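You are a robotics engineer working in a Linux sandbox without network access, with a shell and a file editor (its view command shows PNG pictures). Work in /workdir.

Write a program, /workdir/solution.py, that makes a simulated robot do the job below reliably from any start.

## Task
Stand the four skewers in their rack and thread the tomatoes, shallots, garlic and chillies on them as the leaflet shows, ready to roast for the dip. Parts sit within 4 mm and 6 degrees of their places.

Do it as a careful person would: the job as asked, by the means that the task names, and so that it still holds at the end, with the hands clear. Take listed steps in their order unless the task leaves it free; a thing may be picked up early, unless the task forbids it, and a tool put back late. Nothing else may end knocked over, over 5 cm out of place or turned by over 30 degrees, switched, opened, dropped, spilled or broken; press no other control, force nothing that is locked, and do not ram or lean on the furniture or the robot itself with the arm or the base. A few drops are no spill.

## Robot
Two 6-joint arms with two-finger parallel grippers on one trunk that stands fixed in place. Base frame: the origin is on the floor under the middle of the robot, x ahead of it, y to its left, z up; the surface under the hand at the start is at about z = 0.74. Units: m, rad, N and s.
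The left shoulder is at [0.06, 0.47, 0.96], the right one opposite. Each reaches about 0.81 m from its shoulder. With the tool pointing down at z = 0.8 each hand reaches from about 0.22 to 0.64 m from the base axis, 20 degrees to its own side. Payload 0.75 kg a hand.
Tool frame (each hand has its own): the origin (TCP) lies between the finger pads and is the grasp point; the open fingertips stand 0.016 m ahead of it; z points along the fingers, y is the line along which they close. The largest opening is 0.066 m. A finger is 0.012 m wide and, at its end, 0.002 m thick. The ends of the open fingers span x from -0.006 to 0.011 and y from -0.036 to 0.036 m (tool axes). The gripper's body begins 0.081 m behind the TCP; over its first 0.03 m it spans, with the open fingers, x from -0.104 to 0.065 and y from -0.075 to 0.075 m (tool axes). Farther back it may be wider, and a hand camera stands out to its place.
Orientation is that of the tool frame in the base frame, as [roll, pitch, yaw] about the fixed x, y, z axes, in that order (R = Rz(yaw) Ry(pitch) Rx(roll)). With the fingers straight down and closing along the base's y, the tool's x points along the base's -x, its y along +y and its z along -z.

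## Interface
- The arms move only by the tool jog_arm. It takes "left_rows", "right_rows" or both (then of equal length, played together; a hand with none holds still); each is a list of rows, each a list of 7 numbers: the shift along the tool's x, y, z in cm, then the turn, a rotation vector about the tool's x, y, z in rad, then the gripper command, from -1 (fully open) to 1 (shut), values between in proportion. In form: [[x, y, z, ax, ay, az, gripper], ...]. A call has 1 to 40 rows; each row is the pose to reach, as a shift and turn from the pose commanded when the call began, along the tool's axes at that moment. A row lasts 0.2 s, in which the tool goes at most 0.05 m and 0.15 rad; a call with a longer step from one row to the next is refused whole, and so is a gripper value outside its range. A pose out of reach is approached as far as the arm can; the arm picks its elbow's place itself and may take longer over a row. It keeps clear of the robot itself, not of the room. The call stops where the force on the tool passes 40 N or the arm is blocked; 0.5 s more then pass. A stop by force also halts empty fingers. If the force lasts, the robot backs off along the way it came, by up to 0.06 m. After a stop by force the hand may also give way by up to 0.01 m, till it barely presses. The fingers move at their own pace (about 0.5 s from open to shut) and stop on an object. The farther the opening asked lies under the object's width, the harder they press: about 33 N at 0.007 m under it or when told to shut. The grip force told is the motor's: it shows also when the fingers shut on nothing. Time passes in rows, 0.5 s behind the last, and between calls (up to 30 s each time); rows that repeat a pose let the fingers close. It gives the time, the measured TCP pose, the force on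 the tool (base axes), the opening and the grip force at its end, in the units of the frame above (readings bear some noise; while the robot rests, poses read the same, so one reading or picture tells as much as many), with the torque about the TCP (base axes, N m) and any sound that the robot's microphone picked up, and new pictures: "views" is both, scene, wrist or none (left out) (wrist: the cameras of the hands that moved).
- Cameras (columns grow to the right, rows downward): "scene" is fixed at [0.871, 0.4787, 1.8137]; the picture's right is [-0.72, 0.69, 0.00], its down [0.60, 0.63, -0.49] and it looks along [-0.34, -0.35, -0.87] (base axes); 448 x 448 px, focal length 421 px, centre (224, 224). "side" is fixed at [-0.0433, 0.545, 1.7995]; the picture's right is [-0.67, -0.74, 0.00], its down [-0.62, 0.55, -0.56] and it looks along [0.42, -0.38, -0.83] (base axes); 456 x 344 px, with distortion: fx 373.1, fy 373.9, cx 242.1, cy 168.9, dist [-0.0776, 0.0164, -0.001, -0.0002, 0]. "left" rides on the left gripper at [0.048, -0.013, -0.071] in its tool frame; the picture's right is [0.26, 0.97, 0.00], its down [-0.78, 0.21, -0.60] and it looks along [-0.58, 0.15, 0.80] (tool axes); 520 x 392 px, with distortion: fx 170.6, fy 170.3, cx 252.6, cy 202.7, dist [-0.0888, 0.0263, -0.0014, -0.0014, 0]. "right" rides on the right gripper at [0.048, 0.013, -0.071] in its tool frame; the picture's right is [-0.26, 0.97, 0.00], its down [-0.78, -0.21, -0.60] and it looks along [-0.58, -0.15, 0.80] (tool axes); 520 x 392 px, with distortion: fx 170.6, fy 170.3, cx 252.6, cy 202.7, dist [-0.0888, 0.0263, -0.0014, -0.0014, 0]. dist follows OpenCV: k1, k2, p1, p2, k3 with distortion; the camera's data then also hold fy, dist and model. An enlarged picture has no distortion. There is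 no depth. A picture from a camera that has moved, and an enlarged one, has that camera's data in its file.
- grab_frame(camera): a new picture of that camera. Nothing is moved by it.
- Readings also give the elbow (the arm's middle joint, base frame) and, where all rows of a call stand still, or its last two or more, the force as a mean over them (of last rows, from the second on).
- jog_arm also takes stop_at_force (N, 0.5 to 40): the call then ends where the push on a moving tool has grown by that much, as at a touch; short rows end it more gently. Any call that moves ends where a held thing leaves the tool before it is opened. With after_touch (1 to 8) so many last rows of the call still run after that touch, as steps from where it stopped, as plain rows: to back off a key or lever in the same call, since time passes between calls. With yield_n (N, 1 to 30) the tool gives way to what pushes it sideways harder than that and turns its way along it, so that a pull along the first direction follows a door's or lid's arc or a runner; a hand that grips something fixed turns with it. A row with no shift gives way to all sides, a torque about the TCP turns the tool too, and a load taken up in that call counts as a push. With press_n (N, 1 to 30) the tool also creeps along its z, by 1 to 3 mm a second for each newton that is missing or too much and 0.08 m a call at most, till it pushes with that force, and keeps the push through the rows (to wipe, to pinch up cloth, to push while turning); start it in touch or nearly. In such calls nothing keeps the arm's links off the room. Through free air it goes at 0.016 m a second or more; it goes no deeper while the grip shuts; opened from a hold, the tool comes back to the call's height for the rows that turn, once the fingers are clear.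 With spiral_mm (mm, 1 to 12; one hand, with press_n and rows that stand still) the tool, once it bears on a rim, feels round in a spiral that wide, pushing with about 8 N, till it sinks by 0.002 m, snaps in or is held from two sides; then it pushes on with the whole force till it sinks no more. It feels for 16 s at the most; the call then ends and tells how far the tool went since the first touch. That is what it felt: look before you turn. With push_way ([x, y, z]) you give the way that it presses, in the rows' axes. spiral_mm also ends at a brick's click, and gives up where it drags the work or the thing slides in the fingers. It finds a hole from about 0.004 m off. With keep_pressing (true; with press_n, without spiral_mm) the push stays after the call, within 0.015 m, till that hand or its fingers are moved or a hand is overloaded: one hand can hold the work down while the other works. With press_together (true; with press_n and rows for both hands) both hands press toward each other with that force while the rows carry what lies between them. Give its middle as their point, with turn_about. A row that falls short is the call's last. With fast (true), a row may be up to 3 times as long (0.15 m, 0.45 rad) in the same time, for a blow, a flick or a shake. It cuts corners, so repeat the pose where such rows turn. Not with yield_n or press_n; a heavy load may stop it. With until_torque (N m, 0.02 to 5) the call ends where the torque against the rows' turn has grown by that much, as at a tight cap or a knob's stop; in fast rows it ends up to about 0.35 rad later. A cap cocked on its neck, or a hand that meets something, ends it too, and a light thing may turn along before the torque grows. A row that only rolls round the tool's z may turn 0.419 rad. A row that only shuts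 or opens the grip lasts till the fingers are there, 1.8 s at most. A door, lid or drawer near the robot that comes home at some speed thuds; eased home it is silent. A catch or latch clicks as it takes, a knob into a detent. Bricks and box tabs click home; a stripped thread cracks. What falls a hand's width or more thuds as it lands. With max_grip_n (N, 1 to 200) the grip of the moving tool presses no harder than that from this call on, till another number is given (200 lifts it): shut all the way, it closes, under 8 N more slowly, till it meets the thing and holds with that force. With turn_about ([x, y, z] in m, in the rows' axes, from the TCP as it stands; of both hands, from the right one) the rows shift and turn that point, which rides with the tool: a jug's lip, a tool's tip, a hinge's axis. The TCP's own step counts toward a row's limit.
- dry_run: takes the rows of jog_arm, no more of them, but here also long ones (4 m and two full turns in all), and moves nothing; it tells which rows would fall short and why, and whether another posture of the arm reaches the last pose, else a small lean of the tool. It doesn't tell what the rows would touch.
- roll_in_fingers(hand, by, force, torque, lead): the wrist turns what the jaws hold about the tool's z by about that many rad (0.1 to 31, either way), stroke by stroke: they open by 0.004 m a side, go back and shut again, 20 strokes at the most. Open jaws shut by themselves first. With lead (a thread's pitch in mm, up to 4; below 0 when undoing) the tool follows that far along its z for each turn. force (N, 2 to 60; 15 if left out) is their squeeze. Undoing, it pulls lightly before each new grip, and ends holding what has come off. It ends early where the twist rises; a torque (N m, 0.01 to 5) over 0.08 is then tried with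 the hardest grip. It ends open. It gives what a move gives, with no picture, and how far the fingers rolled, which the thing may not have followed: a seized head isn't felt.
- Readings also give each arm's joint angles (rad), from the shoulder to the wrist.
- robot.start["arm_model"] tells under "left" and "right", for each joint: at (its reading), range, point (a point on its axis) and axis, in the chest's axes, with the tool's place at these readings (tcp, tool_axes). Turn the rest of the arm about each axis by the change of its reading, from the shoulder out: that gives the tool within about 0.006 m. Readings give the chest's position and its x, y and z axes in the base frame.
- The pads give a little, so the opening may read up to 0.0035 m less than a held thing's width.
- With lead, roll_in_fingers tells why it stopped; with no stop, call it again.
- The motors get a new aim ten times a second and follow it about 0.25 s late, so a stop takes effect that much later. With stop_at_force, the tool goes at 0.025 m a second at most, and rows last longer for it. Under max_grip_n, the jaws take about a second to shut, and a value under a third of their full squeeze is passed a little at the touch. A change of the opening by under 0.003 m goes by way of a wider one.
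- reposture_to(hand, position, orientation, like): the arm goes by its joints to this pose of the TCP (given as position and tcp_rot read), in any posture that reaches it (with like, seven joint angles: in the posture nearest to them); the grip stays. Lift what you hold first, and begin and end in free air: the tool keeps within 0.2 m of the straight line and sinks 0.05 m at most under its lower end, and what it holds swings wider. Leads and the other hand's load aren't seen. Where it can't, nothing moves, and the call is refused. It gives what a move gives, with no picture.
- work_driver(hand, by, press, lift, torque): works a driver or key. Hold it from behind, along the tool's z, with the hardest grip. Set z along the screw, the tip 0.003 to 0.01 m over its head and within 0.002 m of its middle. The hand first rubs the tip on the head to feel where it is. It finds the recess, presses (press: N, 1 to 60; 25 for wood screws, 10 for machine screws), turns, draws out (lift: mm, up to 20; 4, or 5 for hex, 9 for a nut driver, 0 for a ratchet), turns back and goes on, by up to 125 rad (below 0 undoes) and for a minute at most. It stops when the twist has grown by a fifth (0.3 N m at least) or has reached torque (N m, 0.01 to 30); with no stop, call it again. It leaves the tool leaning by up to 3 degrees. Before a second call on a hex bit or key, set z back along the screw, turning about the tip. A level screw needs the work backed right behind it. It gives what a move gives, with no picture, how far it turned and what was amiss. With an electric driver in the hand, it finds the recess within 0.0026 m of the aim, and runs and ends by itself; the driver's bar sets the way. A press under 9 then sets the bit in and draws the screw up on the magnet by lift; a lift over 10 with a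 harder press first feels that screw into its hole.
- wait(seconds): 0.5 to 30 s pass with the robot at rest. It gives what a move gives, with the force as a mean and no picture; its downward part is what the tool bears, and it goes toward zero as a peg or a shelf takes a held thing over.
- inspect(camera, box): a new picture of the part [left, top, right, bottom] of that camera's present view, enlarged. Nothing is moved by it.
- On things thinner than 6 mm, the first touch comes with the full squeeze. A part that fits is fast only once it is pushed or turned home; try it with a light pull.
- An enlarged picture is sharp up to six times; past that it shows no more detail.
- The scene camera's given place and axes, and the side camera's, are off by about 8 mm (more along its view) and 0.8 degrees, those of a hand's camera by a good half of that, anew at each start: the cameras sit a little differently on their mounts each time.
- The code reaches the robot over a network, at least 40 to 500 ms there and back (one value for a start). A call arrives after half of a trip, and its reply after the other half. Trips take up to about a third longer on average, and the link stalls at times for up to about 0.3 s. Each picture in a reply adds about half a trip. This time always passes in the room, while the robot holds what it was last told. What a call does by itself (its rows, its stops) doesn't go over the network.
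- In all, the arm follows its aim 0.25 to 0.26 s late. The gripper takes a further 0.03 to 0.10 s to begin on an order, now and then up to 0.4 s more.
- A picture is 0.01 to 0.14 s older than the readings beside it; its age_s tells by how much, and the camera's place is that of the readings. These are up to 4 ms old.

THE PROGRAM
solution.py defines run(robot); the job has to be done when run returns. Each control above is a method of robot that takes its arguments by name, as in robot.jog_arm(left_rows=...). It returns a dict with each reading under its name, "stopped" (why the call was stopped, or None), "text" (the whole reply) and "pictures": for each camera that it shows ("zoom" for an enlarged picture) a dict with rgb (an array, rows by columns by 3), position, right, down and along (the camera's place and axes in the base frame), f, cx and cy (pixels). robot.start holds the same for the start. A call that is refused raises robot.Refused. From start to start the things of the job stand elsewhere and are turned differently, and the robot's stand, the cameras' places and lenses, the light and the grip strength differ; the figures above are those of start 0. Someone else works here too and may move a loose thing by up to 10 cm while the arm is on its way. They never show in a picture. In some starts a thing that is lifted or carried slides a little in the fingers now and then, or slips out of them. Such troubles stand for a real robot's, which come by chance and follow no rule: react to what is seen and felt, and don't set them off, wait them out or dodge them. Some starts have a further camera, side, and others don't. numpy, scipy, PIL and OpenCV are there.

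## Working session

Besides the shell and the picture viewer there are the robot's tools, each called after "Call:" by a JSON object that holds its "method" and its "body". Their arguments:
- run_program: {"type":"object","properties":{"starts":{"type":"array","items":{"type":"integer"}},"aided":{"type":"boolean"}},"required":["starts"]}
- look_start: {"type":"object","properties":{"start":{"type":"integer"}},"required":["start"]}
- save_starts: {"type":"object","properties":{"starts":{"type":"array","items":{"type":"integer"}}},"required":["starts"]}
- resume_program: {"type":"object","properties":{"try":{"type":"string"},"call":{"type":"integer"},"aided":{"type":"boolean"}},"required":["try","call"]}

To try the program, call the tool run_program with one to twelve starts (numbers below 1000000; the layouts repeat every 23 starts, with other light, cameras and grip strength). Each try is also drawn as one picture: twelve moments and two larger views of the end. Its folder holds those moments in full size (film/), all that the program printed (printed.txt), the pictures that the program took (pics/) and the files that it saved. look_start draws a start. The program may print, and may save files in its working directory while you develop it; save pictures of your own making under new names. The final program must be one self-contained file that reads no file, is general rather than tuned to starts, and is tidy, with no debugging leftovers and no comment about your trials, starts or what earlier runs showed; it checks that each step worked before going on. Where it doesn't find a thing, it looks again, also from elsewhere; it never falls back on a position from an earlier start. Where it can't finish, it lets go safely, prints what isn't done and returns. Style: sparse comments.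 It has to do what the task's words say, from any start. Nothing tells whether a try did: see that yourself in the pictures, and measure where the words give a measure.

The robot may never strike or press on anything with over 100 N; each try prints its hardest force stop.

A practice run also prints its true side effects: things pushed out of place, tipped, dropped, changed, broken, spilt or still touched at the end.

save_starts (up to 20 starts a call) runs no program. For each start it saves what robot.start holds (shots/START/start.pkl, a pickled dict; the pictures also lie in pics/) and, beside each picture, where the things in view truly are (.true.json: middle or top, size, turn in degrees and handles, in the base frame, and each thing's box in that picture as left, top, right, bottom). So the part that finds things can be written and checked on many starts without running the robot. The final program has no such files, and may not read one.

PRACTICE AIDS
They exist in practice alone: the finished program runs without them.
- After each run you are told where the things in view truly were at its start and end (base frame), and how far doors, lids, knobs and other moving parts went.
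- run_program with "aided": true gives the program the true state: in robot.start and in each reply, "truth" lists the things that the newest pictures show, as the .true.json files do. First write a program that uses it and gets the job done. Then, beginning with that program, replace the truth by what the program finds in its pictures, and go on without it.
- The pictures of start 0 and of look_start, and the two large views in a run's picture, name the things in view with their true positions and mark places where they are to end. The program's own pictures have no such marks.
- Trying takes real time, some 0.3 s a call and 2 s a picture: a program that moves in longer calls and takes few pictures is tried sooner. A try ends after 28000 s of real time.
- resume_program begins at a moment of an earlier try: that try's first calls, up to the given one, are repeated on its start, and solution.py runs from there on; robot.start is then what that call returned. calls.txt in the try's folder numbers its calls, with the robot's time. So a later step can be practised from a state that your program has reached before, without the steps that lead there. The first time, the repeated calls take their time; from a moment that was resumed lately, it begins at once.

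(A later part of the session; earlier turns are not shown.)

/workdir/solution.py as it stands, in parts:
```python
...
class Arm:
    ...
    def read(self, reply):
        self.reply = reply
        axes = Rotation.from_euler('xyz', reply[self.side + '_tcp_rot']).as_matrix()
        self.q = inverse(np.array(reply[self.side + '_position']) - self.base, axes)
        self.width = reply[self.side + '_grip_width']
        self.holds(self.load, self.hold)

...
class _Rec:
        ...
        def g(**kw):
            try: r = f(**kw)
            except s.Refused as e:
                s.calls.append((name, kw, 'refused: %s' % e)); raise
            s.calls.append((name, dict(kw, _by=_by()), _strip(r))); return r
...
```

```bash
cd /workdir && cat parts/30_vision.py parts/40_models.py parts/41_shapes.py parts/42_fixtures.py
```

```text
def picture_axes(picture):
    u, _, v = np.linalg.svd(np.c_[picture['right'], picture['down'], picture['along']])
    return u @ v


def ramp(x, low, high):
    return np.clip((x - low) / (high - low), 0, 1)


def chroma(rgb, white):
    """Redness and yellowness against grey."""
    logs = np.log(rgb + 10)
    return logs[..., 0] - logs[..., 1] - white[0], logs[..., 1] - logs[..., 2] - white[1]


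def slopes(rgb):
    """How fast light and colour change along the rows."""
    channels = rgb @ np.array([[1 / 3, 1.2, 0], [1 / 3, -1.2, 1.8], [1 / 3, 0, -1.8]], np.float32)
    return norm(np.gradient(channels, axis=1))


def is_red(a, b, light):
    return ramp(a - np.maximum(b - 0.35, 0), 0.4, 0.75) * ramp(b, -0.13, -0.03)


def is_purple(a, b, light):
    return ramp(a, 0.2, 0.42) * ramp(b, -0.03, -0.12)


def is_cream(a, b, light):
    return ramp(b, 0.05, 0.12) * ramp(b, 0.4, 0.28) * ramp(a, 0.3, 0.2) * ramp(a, -0.03, 0.03)


def is_green(a, b, light):
    return ramp(a, -0.05, -0.15)


def is_wood(a, b, light):
    return ramp(b, 0.22, 0.38) * ramp(a, 0.75, 0.55) * ramp(a, 0.0, 0.12)


def is_brown(a, b, light):
    return ramp(a, 0.1, 0.22) * ramp(b, 0.15, 0.3)


def is_grey(a, b, light):
    return ramp(np.hypot(a, b), 0.25, 0.1)


def is_darker(a, b, light):
    low, high = light.min(-1, keepdims=True), light.max(-1, keepdims=True)
    return ramp(light, high + 1, low) * is_grey(a, b, light)


BLADE = np.array([[9, 0, 15], [-3, 0, 15], [9, 2.5, 15], [-3, 2.5, 15],
                  [13, 4, -44], [-18, 4, -44], [16, 29, -33], [-13, 29, -33]]) / 1000
KNUCKLE = np.array([[x, y, z] for x in (22, -21)
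                    for y, z in ((4, -44), (30, -38), (38, -42), (23, -75), (8, -75))]) / 1000


def fingers(width):
    return [(piece + [0, width / 2, 0]) * [1, side, 1] for side in (1, -1) for piece in (BLADE, KNUCKLE)]


class View:
    """A picture of a hand camera with its calibrated place."""

    def __init__(self, arm, picture):
        self.arm, self.q, self.width = arm, arm.q, arm.width
        self.rgb = picture['rgb']
        self.size = np.array(self.rgb.shape[1::-1])
        self.focal = np.array([picture['f'], picture.get('fy', picture['f'])])
        self.centre = np.array([picture['cx'], picture['cy']]) - 0.5
        self.dist = np.array(picture.get('dist', np.zeros(5)), float)
        self.place()

    def place(self):
        self.tool = point, axes = self.arm.pose(self.q)
        eye, eye_axes = self.arm.eye()
        self.point, self.axes = point + axes @ eye, axes @ eye_axes
        self.__dict__.pop('hidden', None)

    @cached_property
    def smooth(self):
        return cv2.GaussianBlur(self.rgb.astype(np.float32), (0, 0), 0.6 if self.focal[0] < 300 else 1.0)

    @cached_property
    def grain(self):
        """The slope that noise alone gives."""
        return np.percentile(slopes(self.smooth[::4]), 40) + 0.05

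    @cached_property
    def hidden(self):
        """Mask of the fingers and the picture's border."""
        mask = self.shadow([self.tool[0] + piece @ self.tool[1].T for piece in fingers(self.width)])
        mask[:2] = mask[-2:] = mask[:, :2] = mask[:, -2:] = True
        return mask

    def shadow(self, bodies):
        mask = np.zeros(self.size[::-1], np.uint8)
        for body in bodies:
            outline = self.project(silhouette(self, body, 100)[0])
            cv2.fillPoly(mask, [np.clip(outline, -3000, 3000).round().astype(np.int32)], 1)
        reach = 2 * int(self.focal[0] / 130 + 1) + 1
        return cv2.dilate(mask, np.ones((reach, reach), np.uint8)) > 0

    def without(self, bodies):
        """The same picture with these convex bodies masked as well."""
        view = copy(self)
        view.smooth, view.grain, view.hidden = self.smooth, self.grain, self.hidden | self.shadow(bodies)
        return view

    def in_tool(self):
        """The same picture with its place given in the tool frame."""
        view = self.without([])
        view.point, view.axes = self.arm.eye()
        return view

    def flat(self, points):
        local = (points - self.point) @ self.axes
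        return np.clip(local[..., :2] / np.maximum(local[..., 2:], 0.002), -20, 20)

    def project(self, points):
        xy = self.flat(points)
        k1, k2, p1, p2, _ = self.dist
        r2 = np.minimum((xy ** 2).sum(-1, keepdims=True), 6)
        skew = 2 * xy.prod(-1, keepdims=True) * [p1, p2] + (r2 + 2 * xy ** 2) * [p2, p1]
        return self.centre + self.focal * (xy * (1 + k1 * r2 + k2 * r2 ** 2) + skew)

    def rays(self, pixels):
        """Directions in the camera frame."""
        seen = ((np.asarray(pixels, float) - self.centre) / self.focal).reshape(-1, 1, 2)
        xy = cv2.undistortPointsIter(seen, np.eye(3), self.dist, None, None, (cv2.TERM_CRITERIA_COUNT, 25, 0))
        return unit(np.c_[xy[:, 0], np.ones(len(xy))])

    def at_height(self, rays, z):
        world = rays @ self.axes.T
        return self.point + world * ((z - self.point[2]) / np.minimum(world[..., 2], -1e-3))[..., None]

    def sees(self, points):
        pixels = np.clip(self.project(points).round(), 0, self.size - 1).astype(int)
        return ~self.hidden[pixels[..., 1], pixels[..., 0]]

    def sample(self, pixels):
        pixels = pixels.astype(np.float32)
        return cv2.remap(self.smooth, pixels[..., 0], pixels[..., 1], cv2.INTER_LINEAR,
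                         borderMode=cv2.BORDER_REPLICATE)


def silhouette(view, points, count):
    """Points along the outline of a convex body, and the outline's direction there."""
    rays = points - view.point
    axes = max((view.axes, rot(1, np.pi)), key=lambda axes: (unit(rays) @ axes[:, 2]).min())
    depth = np.maximum(rays @ axes[:, 2:], 0.002)
    flat = rays @ axes[:, :2] / depth
    ring = cv2.convexHull(flat.astype(np.float32), returnPoints=False)[:, 0]
    ring = np.r_[ring, ring[0]]
    length = np.r_[0, np.cumsum(norm(np.diff(flat[ring], axis=0)))]
    at = (np.arange(count) + 0.5) / count * length[-1]
    k = np.clip(np.searchsorted(length, at) - 1, 0, len(ring) - 2)
    t = ((at - length[k]) / (length[k + 1] - length[k] + 1e-12))[:, None]
    first, second = points[ring[k]], points[ring[k + 1]]
    near, far = depth[ring[k]], depth[ring[k + 1]]
    t = t * near / (t * near + (1 - t) * far)
    return first + t * (second - first), (second - first) / (norm(second - first)[:, None] + 1e-12)


def find_edges(view, pixels, normals, reach, colour, rim):
    """Offsets and strengths of the likeliest edges across an outline; its colour may fade over rim pixels."""
    near, spread = (2, 1) if view.focal[0] < 300 else (3, 2)
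    inset = near + rim
    steps = np.arange(-reach - inset, reach + inset + 1)
    across = pixels[:, None] + normals[:, None] * steps[:, None]
    rgb = np.mean([view.sample(across + k * normals[:, None, ::-1] * [1, -1]) for k in (-spread, 0, spread)], 0)

    def shifted(values, by):
        return values[:, inset + by:len(steps) - inset + by]

    light, slope = rgb.mean(-1), slopes(rgb)
    before, here, after = (shifted(slope, k) for k in (-1, 0, 1))
    contrast = here / (shifted(light, 0) + 25)
    strength = contrast / (contrast + 0.02) * ramp(here / view.grain, 1.2, 3) * (here >= before) * (here > after)
    if colour:
        like = colour(*chroma(rgb, view.arm.white), light)
        inside = np.max([shifted(like, -near - k) * (1 - 0.3 * k / (rim + 1)) for k in range(rim + 1)], 0)
        strength *= (0.25 + 0.75 * inside) * (1 - 0.5 * shifted(like, near))
    offsets = steps[inset:-inset] + 0.5 * (before - after) / np.minimum(before + after - 2 * here, -1e-6)
    best = np.argsort(-strength, axis=1)[:, :5]
    return np.take_along_axis(offsets, best, 1), np.take_along_axis(strength, best, 1)


Part = namedtuple('Part', 'points colour count behind facing', defaults=[None, None])
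Fit = namedtuple('Fit', 'point axes score count scores size', defaults=[1.0])


def measure(views, parts, point, axes, pivot, sigma):
    """Edges near a model's outline: their offsets in metres and how these change with the pose."""
    found = []
    for view in views:
        for number, part in enumerate(parts):
            points, along = silhouette(view, point + part.points @ axes.T, part.count)
            keep = view.sees(points)
            if part.facing is not None:
                keep &= unit(view.point - points) @ axes @ part.facing > 0.15
            if part.behind is not None:
                cover = cv2.convexHull(view.flat(point + part.behind @ axes.T).astype(np.float32))
                keep &= [cv2.pointPolygonTest(cover, p, True) < -0.005 for p in view.flat(points).tolist()]
            if keep.sum() < 2:
                continue
            points, along = points[keep], along[keep]
            pixels = view.project(points)
            flow = np.stack([view.project(points + 1e-5 * e) - pixels for e in np.eye(3)], -1) / 1e-5
            tangent = np.einsum('kij,kj->ki', flow, along)
            normals = tangent[:, ::-1] * [1, -1] / (norm(tangent)[:, None] + 1e-9)
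            push = np.einsum('ki,kij->kj', normals, flow)
            pixel = 1 / (norm(push) + 1e-9)
            lever = points - point - axes @ pivot
            jacobian = np.c_[push, np.cross(lever, push), (lever * push).sum(-1)] * pixel[:, None]
            reach = int(np.clip((2.5 * norm(jacobian * sigma) / pixel).max() + 3, 4, 90))
            offsets, strengths = find_edges(view, pixels, normals, reach, part.colour,
                                            int(min(0.0025 / np.median(pixel), 14)))
            found.append((jacobian, offsets * pixel[:, None], strengths, np.maximum(0.7 * pixel, 0.0003),
                          np.full(len(points), number)))
    return [np.concatenate(column) for column in zip(*found)]


def fit(views, parts, point, axes, sigma, rounds=3, pivot=np.zeros(3), size=1.0):
    """Fits a model's outline to the pictures. sigma: how far it may be shifted, turned about pivot and scaled."""
    sigma = np.r_[sigma, 1e-5][:7]
    trials = np.random.default_rng(0).normal(size=(400, 7))
    trials[0] = 0
    total, search = np.zeros(7), sigma
    result = nothing = Fit(point, axes, 0.0, 0, np.zeros(len(parts)), size)
    for turn in range(rounds):
        edges = measure(views, parts, result.point, result.axes * result.size, pivot, search)
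        if not edges or len(edges[0]) < 8:
            return nothing
        jacobian, offsets, strengths, noise, numbers = edges
        step, scale, loose = np.zeros(7), 1.0, norm(jacobian * search)
        for _ in range(3 if turn < rounds - 1 else 0):
            steps = step + trials * search * scale
            gaps = (steps @ jacobian.T)[..., None] - offsets
            width = (noise + 0.25 * scale * loose)[:, None]
            scores = (strengths / (1 + (gaps / width) ** 2)).max(-1).mean(-1)
            step = steps[np.argmax(scores - 0.004 * (((total + steps) / sigma) ** 2).sum(-1))]
            scale *= 0.4
        for widen in (2.5, 2, 1.5, 1, 1):
            gaps = offsets - (jacobian @ step)[:, None]
            match = strengths / (1 + (gaps / (widen * noise[:, None])) ** 2) ** 2
            pick = np.arange(len(gaps)), match.argmax(1)
            weight = match[pick] / noise ** 2
            normal = (jacobian.T * weight) @ jacobian + np.diag(1 / sigma ** 2)
            step = np.linalg.solve(normal, (jacobian.T * weight) @ offsets[pick] - total / sigma ** 2)
        total += step
        good = (ramp(strengths, 0.08, 0.25) * (np.abs(gaps) < 1.5 * noise[:, None])).max(1)
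        scores = (np.bincount(numbers, good, len(parts)) + 1) / (np.bincount(numbers, None, len(parts)) + 1)
        turned = expm(step[3:6]) @ result.axes
        result = Fit(result.point + step[:3] + (result.axes - turned) @ pivot, turned,
                     good.mean(), len(good), scores, result.size + step[6])
        search = 0.3 * search
    return result


def blobs(view, colour):
    """Patches of a colour: direction, angular radius, length over width and yellowness of each."""
    a, b = chroma(view.smooth, view.arm.white)
    mask = ((colour(a, b, None) > 0.5) & (view.smooth.max(-1) > 45) & ~view.hidden).astype(np.uint8)
    mask = cv2.morphologyEx(mask, cv2.MORPH_CLOSE, np.ones((3, 3), np.uint8))
    edge = cv2.dilate(view.hidden.astype(np.uint8), np.ones((3, 3), np.uint8))
    found = []
    for outline in cv2.findContours(mask, cv2.RETR_EXTERNAL, cv2.CHAIN_APPROX_NONE)[0]:
        outline = outline[:, 0]
        if len(outline) < 10 or edge[outline[:, 1], outline[:, 0]].any():
            continue
        rays = view.rays(outline)
        middle = unit(rays.mean(0))
        across = unit(np.cross(middle, [0, 1, 0]))
        plane = np.array([across, np.cross(middle, across)])
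        flat = (rays @ plane.T / (rays @ middle)[:, None]).astype(np.float32)
        m = cv2.moments(cv2.convexHull(flat) * 1000)
        if m['m00'] < 1:
            continue
        low, high = np.linalg.eigvalsh([[m['mu20'], m['mu11']], [m['mu11'], m['mu02']]])
        ray = unit(middle + np.array([m['m10'], m['m01']]) / m['m00'] / 1000 @ plane)
        found.append((ray, np.sqrt(m['m00'] / np.pi) / 1000, np.sqrt(high / max(low, 1e-9)),
                      np.median(b[outline[:, 1], outline[:, 0]])))
    return found


TABLE = 0.740
PLATE = 0.005


def circle(radius, z, count=24):
    return radius * heading(np.arange(count) * 2 * np.pi / count) + z * UP


def globe(radii, heights, oval=1.0):
    return np.concatenate([circle(r, side * z, 28) for r, z in zip(radii, heights) for side in (1, -1)]) * [oval, 1 / oval, 1]


def loft(xs, ys, widths, heights, half):
    ring = circle(1, 0, 20)[:, [2, 0, 1]]
    points = np.concatenate([ring * [0, w, h] + [x, y, 0] for x, y, w, h in zip(xs, ys, widths, heights)])
    return np.c_[points[:, :2], np.clip(points[:, 2], -half, half)]


def slab(length, width, low, high, corner=0.001):
    ring = circle(corner, 0, 16)
    ring = ring + np.sign(ring + [1e-9, 2e-9, 0]) * [length / 2 - corner, width / 2 - corner, 0]
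    return np.r_[ring + low * UP, ring + high * UP]


def cylinder(radius, low, high):
    return np.r_[circle(radius, low), circle(radius, high)]


def lattice(*ranges):
    return np.stack(np.meshgrid(*ranges, indexing='ij'), -1).reshape(-1, len(ranges))


class Kind:
    """A vegetable, in mm from the middle of its hole. Its heading repeats after period;
    patch and slender bound its look from afar; fussy is how ill it takes a grip askew;
    beads (x, y, z, radius) stand for its bulk."""
    squeeze, grip = 12, 0.0

    def __init__(self, name, colour, period, patch, slender, fussy, points, beads, stem=None, soft=0.0):
        self.name, self.colour, self.period, self.fussy = name, colour, period, fussy
        self.patch, self.slender, self.soft = patch, slender, soft
        self.pointed = period > np.pi
        self.points, self.beads = points / 1000, np.array(beads) / 1000
        self.hulls = [self.points]
        self.half = self.points[:, 2].max()
        self.reach = norm(self.points[:, :2]).max()
        self.thinnest = 1.4 * self.half
        self.parts = [Part(self.points, colour, 60)] + [
            Part(circle(0.0048, side * (self.half - 0.0003)), None, 20, facing=side * UP) for side in (1, -1)]
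        if stem is not None:
            self.parts[0] = self.parts[0]._replace(behind=stem / 1000)
            self.parts.append(Part(stem / 1000, is_green, 20, self.points))

    def held(self, hold):
        """Its parts as they look when the fingers squeeze it."""
        squash = np.eye(3) + self.soft * (0.5 * np.outer(UP, UP) - np.outer(hold.axes[1], hold.axes[1]))
        return [part._replace(points=part.points @ squash) for part in self.parts]


TOMATO = Kind('tomato', is_red, 0, (14.5, 22.5), (1, 1.3), 0, globe(
    [20, 19.7, 18.5, 16.6, 13.5, 9.1], [1, 3.9, 7.6, 11.1, 14.1, 16.5]), [[0, 0, 0, 20]], soft=0.07)
SHALLOT = Kind('shallot', is_purple, np.pi, (9, 16), (1, 1.5), 0.8, globe(
    [14.7, 14.4, 13.4, 11.7, 9.45, 6.4], [0.5, 3.2, 6.25, 9.05, 11.5, 13.5], 1.05), [[0, 0, 0, 15.5]], soft=0.02)
GARLIC = Kind('garlic', is_cream, 2 * np.pi, (7.5, 13.5), (1, 2.1), 7, loft(
    [-16.7, -15.3, -12.9, -9.8, -6.1, -2.1, 2.1, 6.2, 9.9, 13.0, 15.3, 16.7],
    [3.9, 3.3, 2.3, 1.4, 0.4, 0.1, -0.2, 0.5, 1.0, 2.0, 3.1, 3.8],
    [2.0, 4.4, 6.6, 8.3, 9.3, 10.1, 9.8, 8.9, 6.1, 4.0, 2.2, 0.9],
    [2.4, 5.1, 7.5, 9.8, 11.4, 12.5, 12.8, 10.4, 7.3, 4.8, 2.7, 1.2], 8.5),
    [[0, 0, 0, 10], [-8, 1, 0, 9], [7, 1, 0, 7.5], [13, 2.5, 0, 4]])
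CHILLI = Kind('chilli', is_red, 2 * np.pi, (8, 15.5), (1.45, 4.6), 10, loft(
    [-27.3, -24.9, -21.0, -16.0, -9.7, -3.0, 4.0, 10.9, 17.0, 22.3, 26.2, 28.6],
    [3.4, 3.4, 2.5, 1.5, 0.5, 0.0, 0.0, 0.2, 1.1, 1.9, 2.8, 3.3],
    [1.8, 4.2, 5.7, 6.8, 7.6, 7.9, 7.9, 6.8, 4.8, 2.7, 1.5, 0.5],
    [3.5, 5.6, 7.0, 8.9, 11.9, 12.9, 12.8, 11.0, 5.8, 4.1, 2.3, 0.8], 7.4),
    [[0, 0, 0, 8], [-8, 0.5, 0, 8], [8, 0, 0, 7.5], [-16, 1.5, 0, 7], [16, 1, 0, 5.5], [-23, 3, 0, 5.5],
     [24, 2.5, 0, 4], [-29, 5, 0, 4], [-34, 8, 0, 3]], loft([-26, -35.6], [3.8, 9], [4, 1.6], [4.6, 1.7], 8))
KINDS = TOMATO, SHALLOT, GARLIC, CHILLI

RACK_SIZE, TRAY_SIZE, HOLDER_SIZE, LEAFLET = np.array([[0.29, 0.0905], [0.34, 0.26], [0.22, 0.036], [0.3, 0.42]])
RIM, HOLDER_TOP, SOCKET_TOP, SEAT = 0.012, 0.024, 0.0315, 0.008
SOCKETS = np.array([-1.5, -0.5, 0.5, 1.5])[:, None] * [0.07, 0, 0]
SLOTS = np.array([-1.5, -0.5, 0.5, 1.5])[:, None] * [0.06, 0, 0]
TIP_ANGLE = rad(70)
RACK_PLATE = Part(slab(*RACK_SIZE, 0.001, RIM), is_darker, 120)
RACK_RINGS = [Part(circle(radius, SOCKET_TOP) + socket, None, 24) for socket in SOCKETS for radius in (0.0142, 0.0098)]
BOARD = Part(slab(*TRAY_SIZE, 0.001, RIM, 0.024), is_wood, 120)


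def shaft(low, tip):
    return Part(np.r_[cylinder(0.002, low, tip - 0.0103), circle(0.0003, tip)], None, 64)


class Skewer:
    """The kind of the skewers, from the end of the handle."""
    name, period, pointed, fussy, squeeze, half, reach = 'skewer', 0, False, 0, 200, 0.012, 0.012
    length, guard, grip, thinnest = 0.162, 0.0503, 0.078, 0.0008
    points = cylinder(0.002, guard, length)
    hulls = [points, cylinder(0.007, 0.024, guard), circle(0.0122, guard)]
    beads = np.array([[0, 0, z, 0.007] for z in (0.007, 0.018, 0.03)] + [[0, 0, 0.047, 0.012]]
                     + [[0, 0, z, 0.003] for z in np.linspace(0.063, 0.159, 13)])
    disc = cylinder(0.0122, guard - 0.0025, guard)
    parts = [Part(cylinder(0.007, 0.0026, guard - 0.003), is_brown, 60, disc), Part(circle(0.0122, guard), is_grey, 30),
             shaft(guard + 0.004, length)]

    def held(self, hold):
        return self.parts[:2]


SKEWER = Skewer()
```

```bash
cd /workdir && cat parts/50_calib.py; dev/build.sh final; awk 'length>120 {print FILENAME":"FNR": "length}' solution.py
```

```text
Sighting = namedtuple('Sighting', 'view kind ray noise')
ERROR_SIZES = np.r_[[0.025] * 6, [0.005] * 3, [0.004] * 3, [0.007] * 3]


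def on_table(point):
    return (np.abs(point[..., :2] - [0.515, 0.09]) < [0.315, 0.71]).all(-1)


def sightings(view, kinds=KINDS):
    found = []
    for colour in dict.fromkeys(kind.colour for kind in kinds):
        for ray, radius, slender, yellow in blobs(view, colour):
            for kind in kinds:
                point = view.at_height(ray, TABLE + kind.half + PLATE / 2)
                far = norm(point - view.point)
                if (kind.colour is colour and far < 0.75 and on_table(point)
                        and kind.patch[0] < 1000 * radius * far < kind.patch[1]
                        and kind.slender[0] <= slender < kind.slender[1]):
                    found.append(Sighting(view, kind, ray, 0.001 + 0.002 * far + 0.1 * kind.reach * kind.pointed))
    return found


def ground(sighting):
    return sighting.view.at_height(sighting.ray, TABLE + sighting.kind.half + PLATE / 2)


def cluster(seen, points, radius, least=3):
    """Groups the sightings of one thing, nearest views first."""
    groups = []
    for k in np.argsort([norm(p - s.view.point) for s, p in zip(seen, points)]):
        s, point = seen[k], points[k]
        gaps = [norm(np.mean(points[g[:4]], 0) - point)
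                if seen[g[0]].kind is s.kind and all(seen[j].view is not s.view for j in g) else 1
                for g in groups]
        if gaps and min(gaps) < radius * max(1, norm(point - s.view.point) / 0.35):
            groups[np.argmin(gaps)].append(k)
        else:
            groups.append([k])
    return [[seen[k] for k in g] for g in groups if len(g) >= least]


def adjust(arms, groups, tips, heights=None):
    """Bundle adjustment of the arms' errors and the things' places; returns the places."""
    seen = [s for g in groups for s in g]
    thing = np.repeat(np.arange(len(groups)), [len(g) for g in groups])
    rays, noise = np.array([s.ray for s in seen]), np.array([s.noise for s in seen])
    joints = np.array([s.view.q for s in seen])
    mine = [np.array([s.view.arm is arm for s in seen]) for arm in arms]
    start = np.array([np.median([ground(s) for s in g], 0) for g in groups])
    leeway = np.tile([0.05, 0.05, 0.004], (len(groups), 1))
    for k, height in enumerate(heights or []):
        if height:
            start[k, 2], leeway[k, 2] = height, 0.0005

    def misfits(x):
        places = start + x[15 * len(arms):].reshape(-1, 3) * leeway
        local, extra = np.zeros(rays.shape), []
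        for k, arm in enumerate(arms):
            arm.errors = x[15 * k:15 * k + 15] * ERROR_SIZES
            point, axes = arm.pose(joints[mine[k]])
            eye, eye_axes = arm.eye()
            local[mine[k]] = (np.einsum('ki,kij->kj', places[thing[mine[k]]] - point, axes) - eye) @ eye_axes
            for corner, ray in tips[arm]:
                extra.extend(np.cross((corner - eye) @ eye_axes, ray) / 0.0002)
        return places, np.cross(local, rays), extra

    def residuals(x):
        _, gaps, extra = misfits(x)
        gaps = gaps / noise[:, None]
        size = norm(gaps)[:, None] + 1e-9
        return np.r_[(gaps * np.sqrt(4 * np.log1p(size ** 2 / 4)) / size).ravel(), extra, x]

    first = np.r_[np.concatenate([arm.errors / ERROR_SIZES for arm in arms]), np.zeros(start.size)]
    places = misfits(least_squares(residuals, first, ftol=1e-4, max_nfev=25).x)[0]
    for view in {s.view for s in seen}:
        view.place()
    return places


def fingertips(views):
    """The fingertips' upper corners: where they are on the tool and in which direction they are seen."""
    view = views[0]
    light = cv2.GaussianBlur(np.max([v.rgb.max(-1) for v in views], 0).astype(np.float32), (0, 0), 0.7)
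    dark = (light < np.mean(np.percentile(light, [3, 40]))).astype(np.uint8)
    dark = cv2.morphologyEx(dark, cv2.MORPH_OPEN, np.ones((2, 2), np.uint8), anchor=(0, 0))
    pixels = np.argwhere(dark)[:, ::-1]
    found = []
    for side in (1, -1):
        corner = FINGERTIP + [0, side * view.width / 2, 0]
        expected, outward = view.project(view.tool[0] + np.array([corner, corner + [0.004, -0.002 * side, 0]])
                                         @ view.tool[1].T)
        near = pixels[norm(pixels - expected) < 0.2 * view.focal[0]]
        if len(near) > 50:
            height = near @ unit(outward - expected)
            found.append((corner, view.rays(near[height > height.max() - 1].mean(0))[0]))
    return found


def grey_point(views):
    rgb = np.array([view.smooth[:200:4, ::4] for view in views])
    a, b = chroma(rgb, (0, 0))
    grey = (rgb[..., 1] > 70) & (rgb.max(-1) < 245) & (np.hypot(a, b) < 0.2)
    return np.array([np.median(a[grey]), np.median(b[grey])])


def fit_piece(views, kind, point, yaw, sigma):
    """Best fit of an upright vegetable; tries all headings if yaw is None."""
    parts = kind.parts[:1]
    if yaw is None and kind.period:
        starts = np.arange(0, kind.period, np.pi / 4)
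        fits = [fit(views, parts, point, rot(2, a), np.r_[sigma[:5], 0.25, sigma[6:]], 2) for a in starts]
        best = max(fits, key=lambda f: f.score)
        return fit(views, parts, best.point, best.axes, np.r_[sigma[:5], 0.1, sigma[6:]])
    return fit(views, parts, point, rot(2, yaw or 0.0), sigma)


def fit_tipped(views, kind, point):
    """Best fit of a vegetable that may lie any way."""
    rolls = np.arange(0, 360, 45) if kind.pointed else (15, 40, 65, 90)
    yaw, roll = rad(lattice(np.arange(0, 360, 30), rolls)).T
    fits = [fit(views, kind.parts, point, axes, [0.003, 0.003, 0.004, 0.14, 0.14, 0.17], 2)
            for axes in rot(2, yaw) @ rot(0, roll)]
    fits = [fit(views, kind.parts, *f[:2], [0.001] * 3 + [0.1] * 3 + [0.01], 4)
            for f in sorted(fits, key=lambda f: -f.score)[:12]]
    best = max(fits, key=lambda f: f.score * f.count ** 0.1)
    return best._replace(axes=best.axes @ rot(0, np.pi * (best.axes[2, 2] < 0 and not kind.pointed)))


def fit_stray(views, point):
    """Best fit of a skewer that stands or lies at a point."""
    yaw, along, propped = lattice(rad(np.arange(0, 360, 15)), [0.02, 0.035, 0.05, 0.065], [0, 1]).T
    feet = point + (0.008 + 0.017 * propped[:, None]) * UP - along[:, None] * heading(yaw)
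    lying = zip(feet, rot(2, yaw) @ rot(1, rad(85 + 12 * propped)))
    fits = [fit(views, SKEWER.parts, *pose, [0.003, 0.003, 0.003, 0.04, 0.04, 0.07], 2, SKEWER.guard * UP)
            for pose in [(point, np.eye(3)), *lying]]
    fits = [fit(views, SKEWER.parts, *f[:2], [0.003] * 3 + [0.03] * 3, 5, SKEWER.guard * UP)
            for f in sorted(fits, key=lambda f: -f.score)[:8]]
    return max(fits, key=lambda f: f.scores.mean())


def calibrate(arms, views, tips):
    """Learns the arms' errors from the vegetables seen in many postures; returns their sightings."""
    seen = {arm: [s for view in views[arm] for s in sightings(view)] for arm in arms}
    maps = []
    for arm in arms:
        for radius in (0.03, 0.02, 0.01):
            groups = cluster(seen[arm], np.array([ground(s) for s in seen[arm]]), radius)
            if len(groups) < 4:
                raise Trouble('too few vegetables seen to check the arms by')
            places = adjust([arm], groups, tips)
        maps.append([(g[0].kind, p) for g, p in zip(groups, places)])
    shifts = np.array([p - o for kind, p in maps[0] for other, o in maps[1] if kind is other and norm(p - o) < 0.1])
    shift = shifts[np.argmax(np.exp(-(norm(shifts - shifts[:, None]) / 0.015) ** 2).sum(1))]
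    both = seen[arms[0]] + seen[arms[1]]
    for radius in (0.018, 0.008):
        points = np.array([ground(s) + shift * (s.view.arm is arms[1]) for s in both])
        groups, shift = cluster(both, points, radius), 0
        places = adjust(arms, groups, tips)
    exact = []
    for group, place in zip(groups, places):
        kind = group[0].kind
        near = sorted(group, key=lambda s: norm(s.view.point - place))[:5]
        whole = fit_piece([s.view for s in near], kind, place, None, [0.003] * 3 + [0.01] * 3)
        rays = []
        for s in group:
            own = fit([s.view], kind.parts[:1], whole.point, whole.axes, [0.0015] * 3 + [0.002] * 3, 2)
            local = (own.point - s.view.point) @ s.view.axes
            if own.score > 0.7 and own.count > 50:
                rays.append(Sighting(s.view, kind, unit(local), 0.00015 + 0.0006 * norm(local)))
        if len(rays) >= 2:
            exact.append(rays)
    return exact
2366 solution.py
solution.py:612: 126
solution.py:889: 122
solution.py:970: 123
solution.py:1260: 123
solution.py:1336: 126
solution.py:1358: 124
solution.py:2198: 122
```

```bash
cd /workdir && cat > dev/lint.py <<'E'
import ast, re, sys
src=open('/workdir/solution.py').read(); tree=ast.parse(src)
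names=[n.id for n in ast.walk(tree) if isinstance(n,ast.Name) and isinstance(n.ctx,ast.Load)]
attrs=[n.attr for n in ast.walk(tree) if isinstance(n,ast.Attribute) and isinstance(n.ctx,ast.Load)]
top=set()
for n in tree.body:
    if isinstance(n,(ast.FunctionDef,ast.ClassDef)): top.add(n.name)
    elif isinstance(n,ast.Assign): top|={m.id for t in n.targets for m in ast.walk(t) if isinstance(m,ast.Name)}
    elif isinstance(n,(ast.Import,ast.ImportFrom)): top|={a.asname or a.name for a in n.names}
print('unused globals',[t for t in top if t not in names])
import builtins
print('unused attrs',sorted({n.attr for n in ast.walk(tree) if isinstance(n,ast.Attribute) and isinstance(n.ctx,ast.Store)}-set(attrs)))
for c in ast.walk(tree):
    if isinstance(c,ast.ClassDef):
        for f in c.body:
            if isinstance(f,ast.FunctionDef) and f.name not in attrs and not f.name.startswith('__'): print('unused method',c.name,f.name)
allstored=set()
for f in ast.walk(tree):
    if isinstance(f,ast.FunctionDef):
        st={n.id for n in ast.walk(f) if isinstance(n,ast.Name) and isinstance(n.ctx,ast.Store)}
        ar={a.arg for g in ast.walk(f) if isinstance(g,(ast.FunctionDef,ast.Lambda)) for a in g.args.args+[x for x in (g.args.vararg,g.args.kwarg) if x]}
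        ld={n.id for n in ast.walk(f) if isinstance(n,ast.Name) and isinstance(n.ctx,ast.Load)}
        allstored|=st|ar|{g.name for g in ast.walk(f) if isinstance(g,ast.FunctionDef)}|{h.name for h in ast.walk(f) if isinstance(h,ast.ExceptHandler)}
        un=(st|ar)-ld-{'_','self'}
        if un: print('unused in',f.name,un)
        sh=(st|ar)&top
        if sh: print('shadows in',f.name,sh)
print('undefined',{n for n in names if n not in top and n not in allstored and not hasattr(builtins,n)})
for k,l in enumerate(src.splitlines(),1):
    if len(l)>120: print('long',k,l.strip()[:60])
print('comments:',[l.strip() for l in src.splitlines() if '#' in l])
E
python dev/lint.py; grep -n "fit_piece(" solution.py | cut -c1-130; grep -n "settle(" solution.py | cut -c1-120
```

```text
unused globals ['run']
unused attrs []
unused in is_red {'light'}
unused in is_purple {'light'}
unused in is_cream {'light'}
unused in is_green {'light', 'b'}
unused in is_wood {'light'}
unused in is_brown {'light'}
unused in is_grey {'light'}
shadows in find_edges {'rim'}
shadows in fit {'match'}
unused in sightings {'yellow'}
unused in find_trays {'b', 'a'}
unused in find_leaflet {'b', 'a'}
shadows in follow {'moved'}
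unused in settle {'attempt'}
shadows in settle {'slopes'}
shadows in look {'box'}
unused in held {'hold'}
unused in lines {'b', 'a'}
undefined {'guard', 'disc'}
long 612 return np.concatenate([circle(r, side * z, 28) for r, z in z
long 889 GRID = np.stack(np.meshgrid(np.arange(0.15, 0.85, CELL), np.
long 970 grey = plan_view(views, TABLE + PLATE + SKEWER.guard, lambda
long 1260 return np.max(costs, 0) + grips.cost + np.where(curtailed, n
long 1336 return Grip(costs[k], arm, pick_from(grips.pose, k), width +
long 1358 options += [best_grip(thing, arm, costs + 5 * thing.fallen()
long 2198 costs = {k: self.easiest_yaw(arm, self.goal(kind, k))[1] + 5
comments: ['# Arm kinematics, from the shoulder.', '# Joint friction and sag, in rad at a typical load.', '# The shoulder and the elbow stick the most, so they are used last.', '# x, y, z, azimuth, tilt, lean', '# Moving about', '# Taking stock', '# Measuring', '# Handling', '# The lower finger slides out from under it while the upper one draws its top over.', '# Postures in which something went wrong are shunned until the job has got further.']
819:def fit_piece(views, kind, point, yaw, sigma):
876:        whole = fit_piece([s.view for s in near], kind, place, None, [0.003] * 3 + [0.01] * 3)
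1672:            result = fit_piece([s.view for s in group[:4]], group[0].kind, point, None, [0.003] * 3 + [0.01] * 3)
1784:        result = fit_piece(views, kind, point, None, [0.003, 0.003, *loose, 1e-4, 0.015])
1919:            wide = fit_piece(views, kind, goal.point, None, [0.005, 0.005, 0.002, 0.04, 0.04, 1e-4, 0.015])
252:    def settle(self, pose, tolerance, height, tip=np.zeros(3), tries=6):
1966:        arm.settle(lifted(first, kind.half + 0.015), 0.0015, 0.006, tries=3)
2054:            arm.settle(pose, 0.0012, 0.004, arm.hold.point + end * arm.hold.axes[:, 2])
2114:        arm.settle(lifted(pose, 0.004), 0.0012, 0.004, arm.hold.point, tries=3)
2131:        arm.settle(lifted(pose, 0.03), 0.002, 0.006, tries=3)
```

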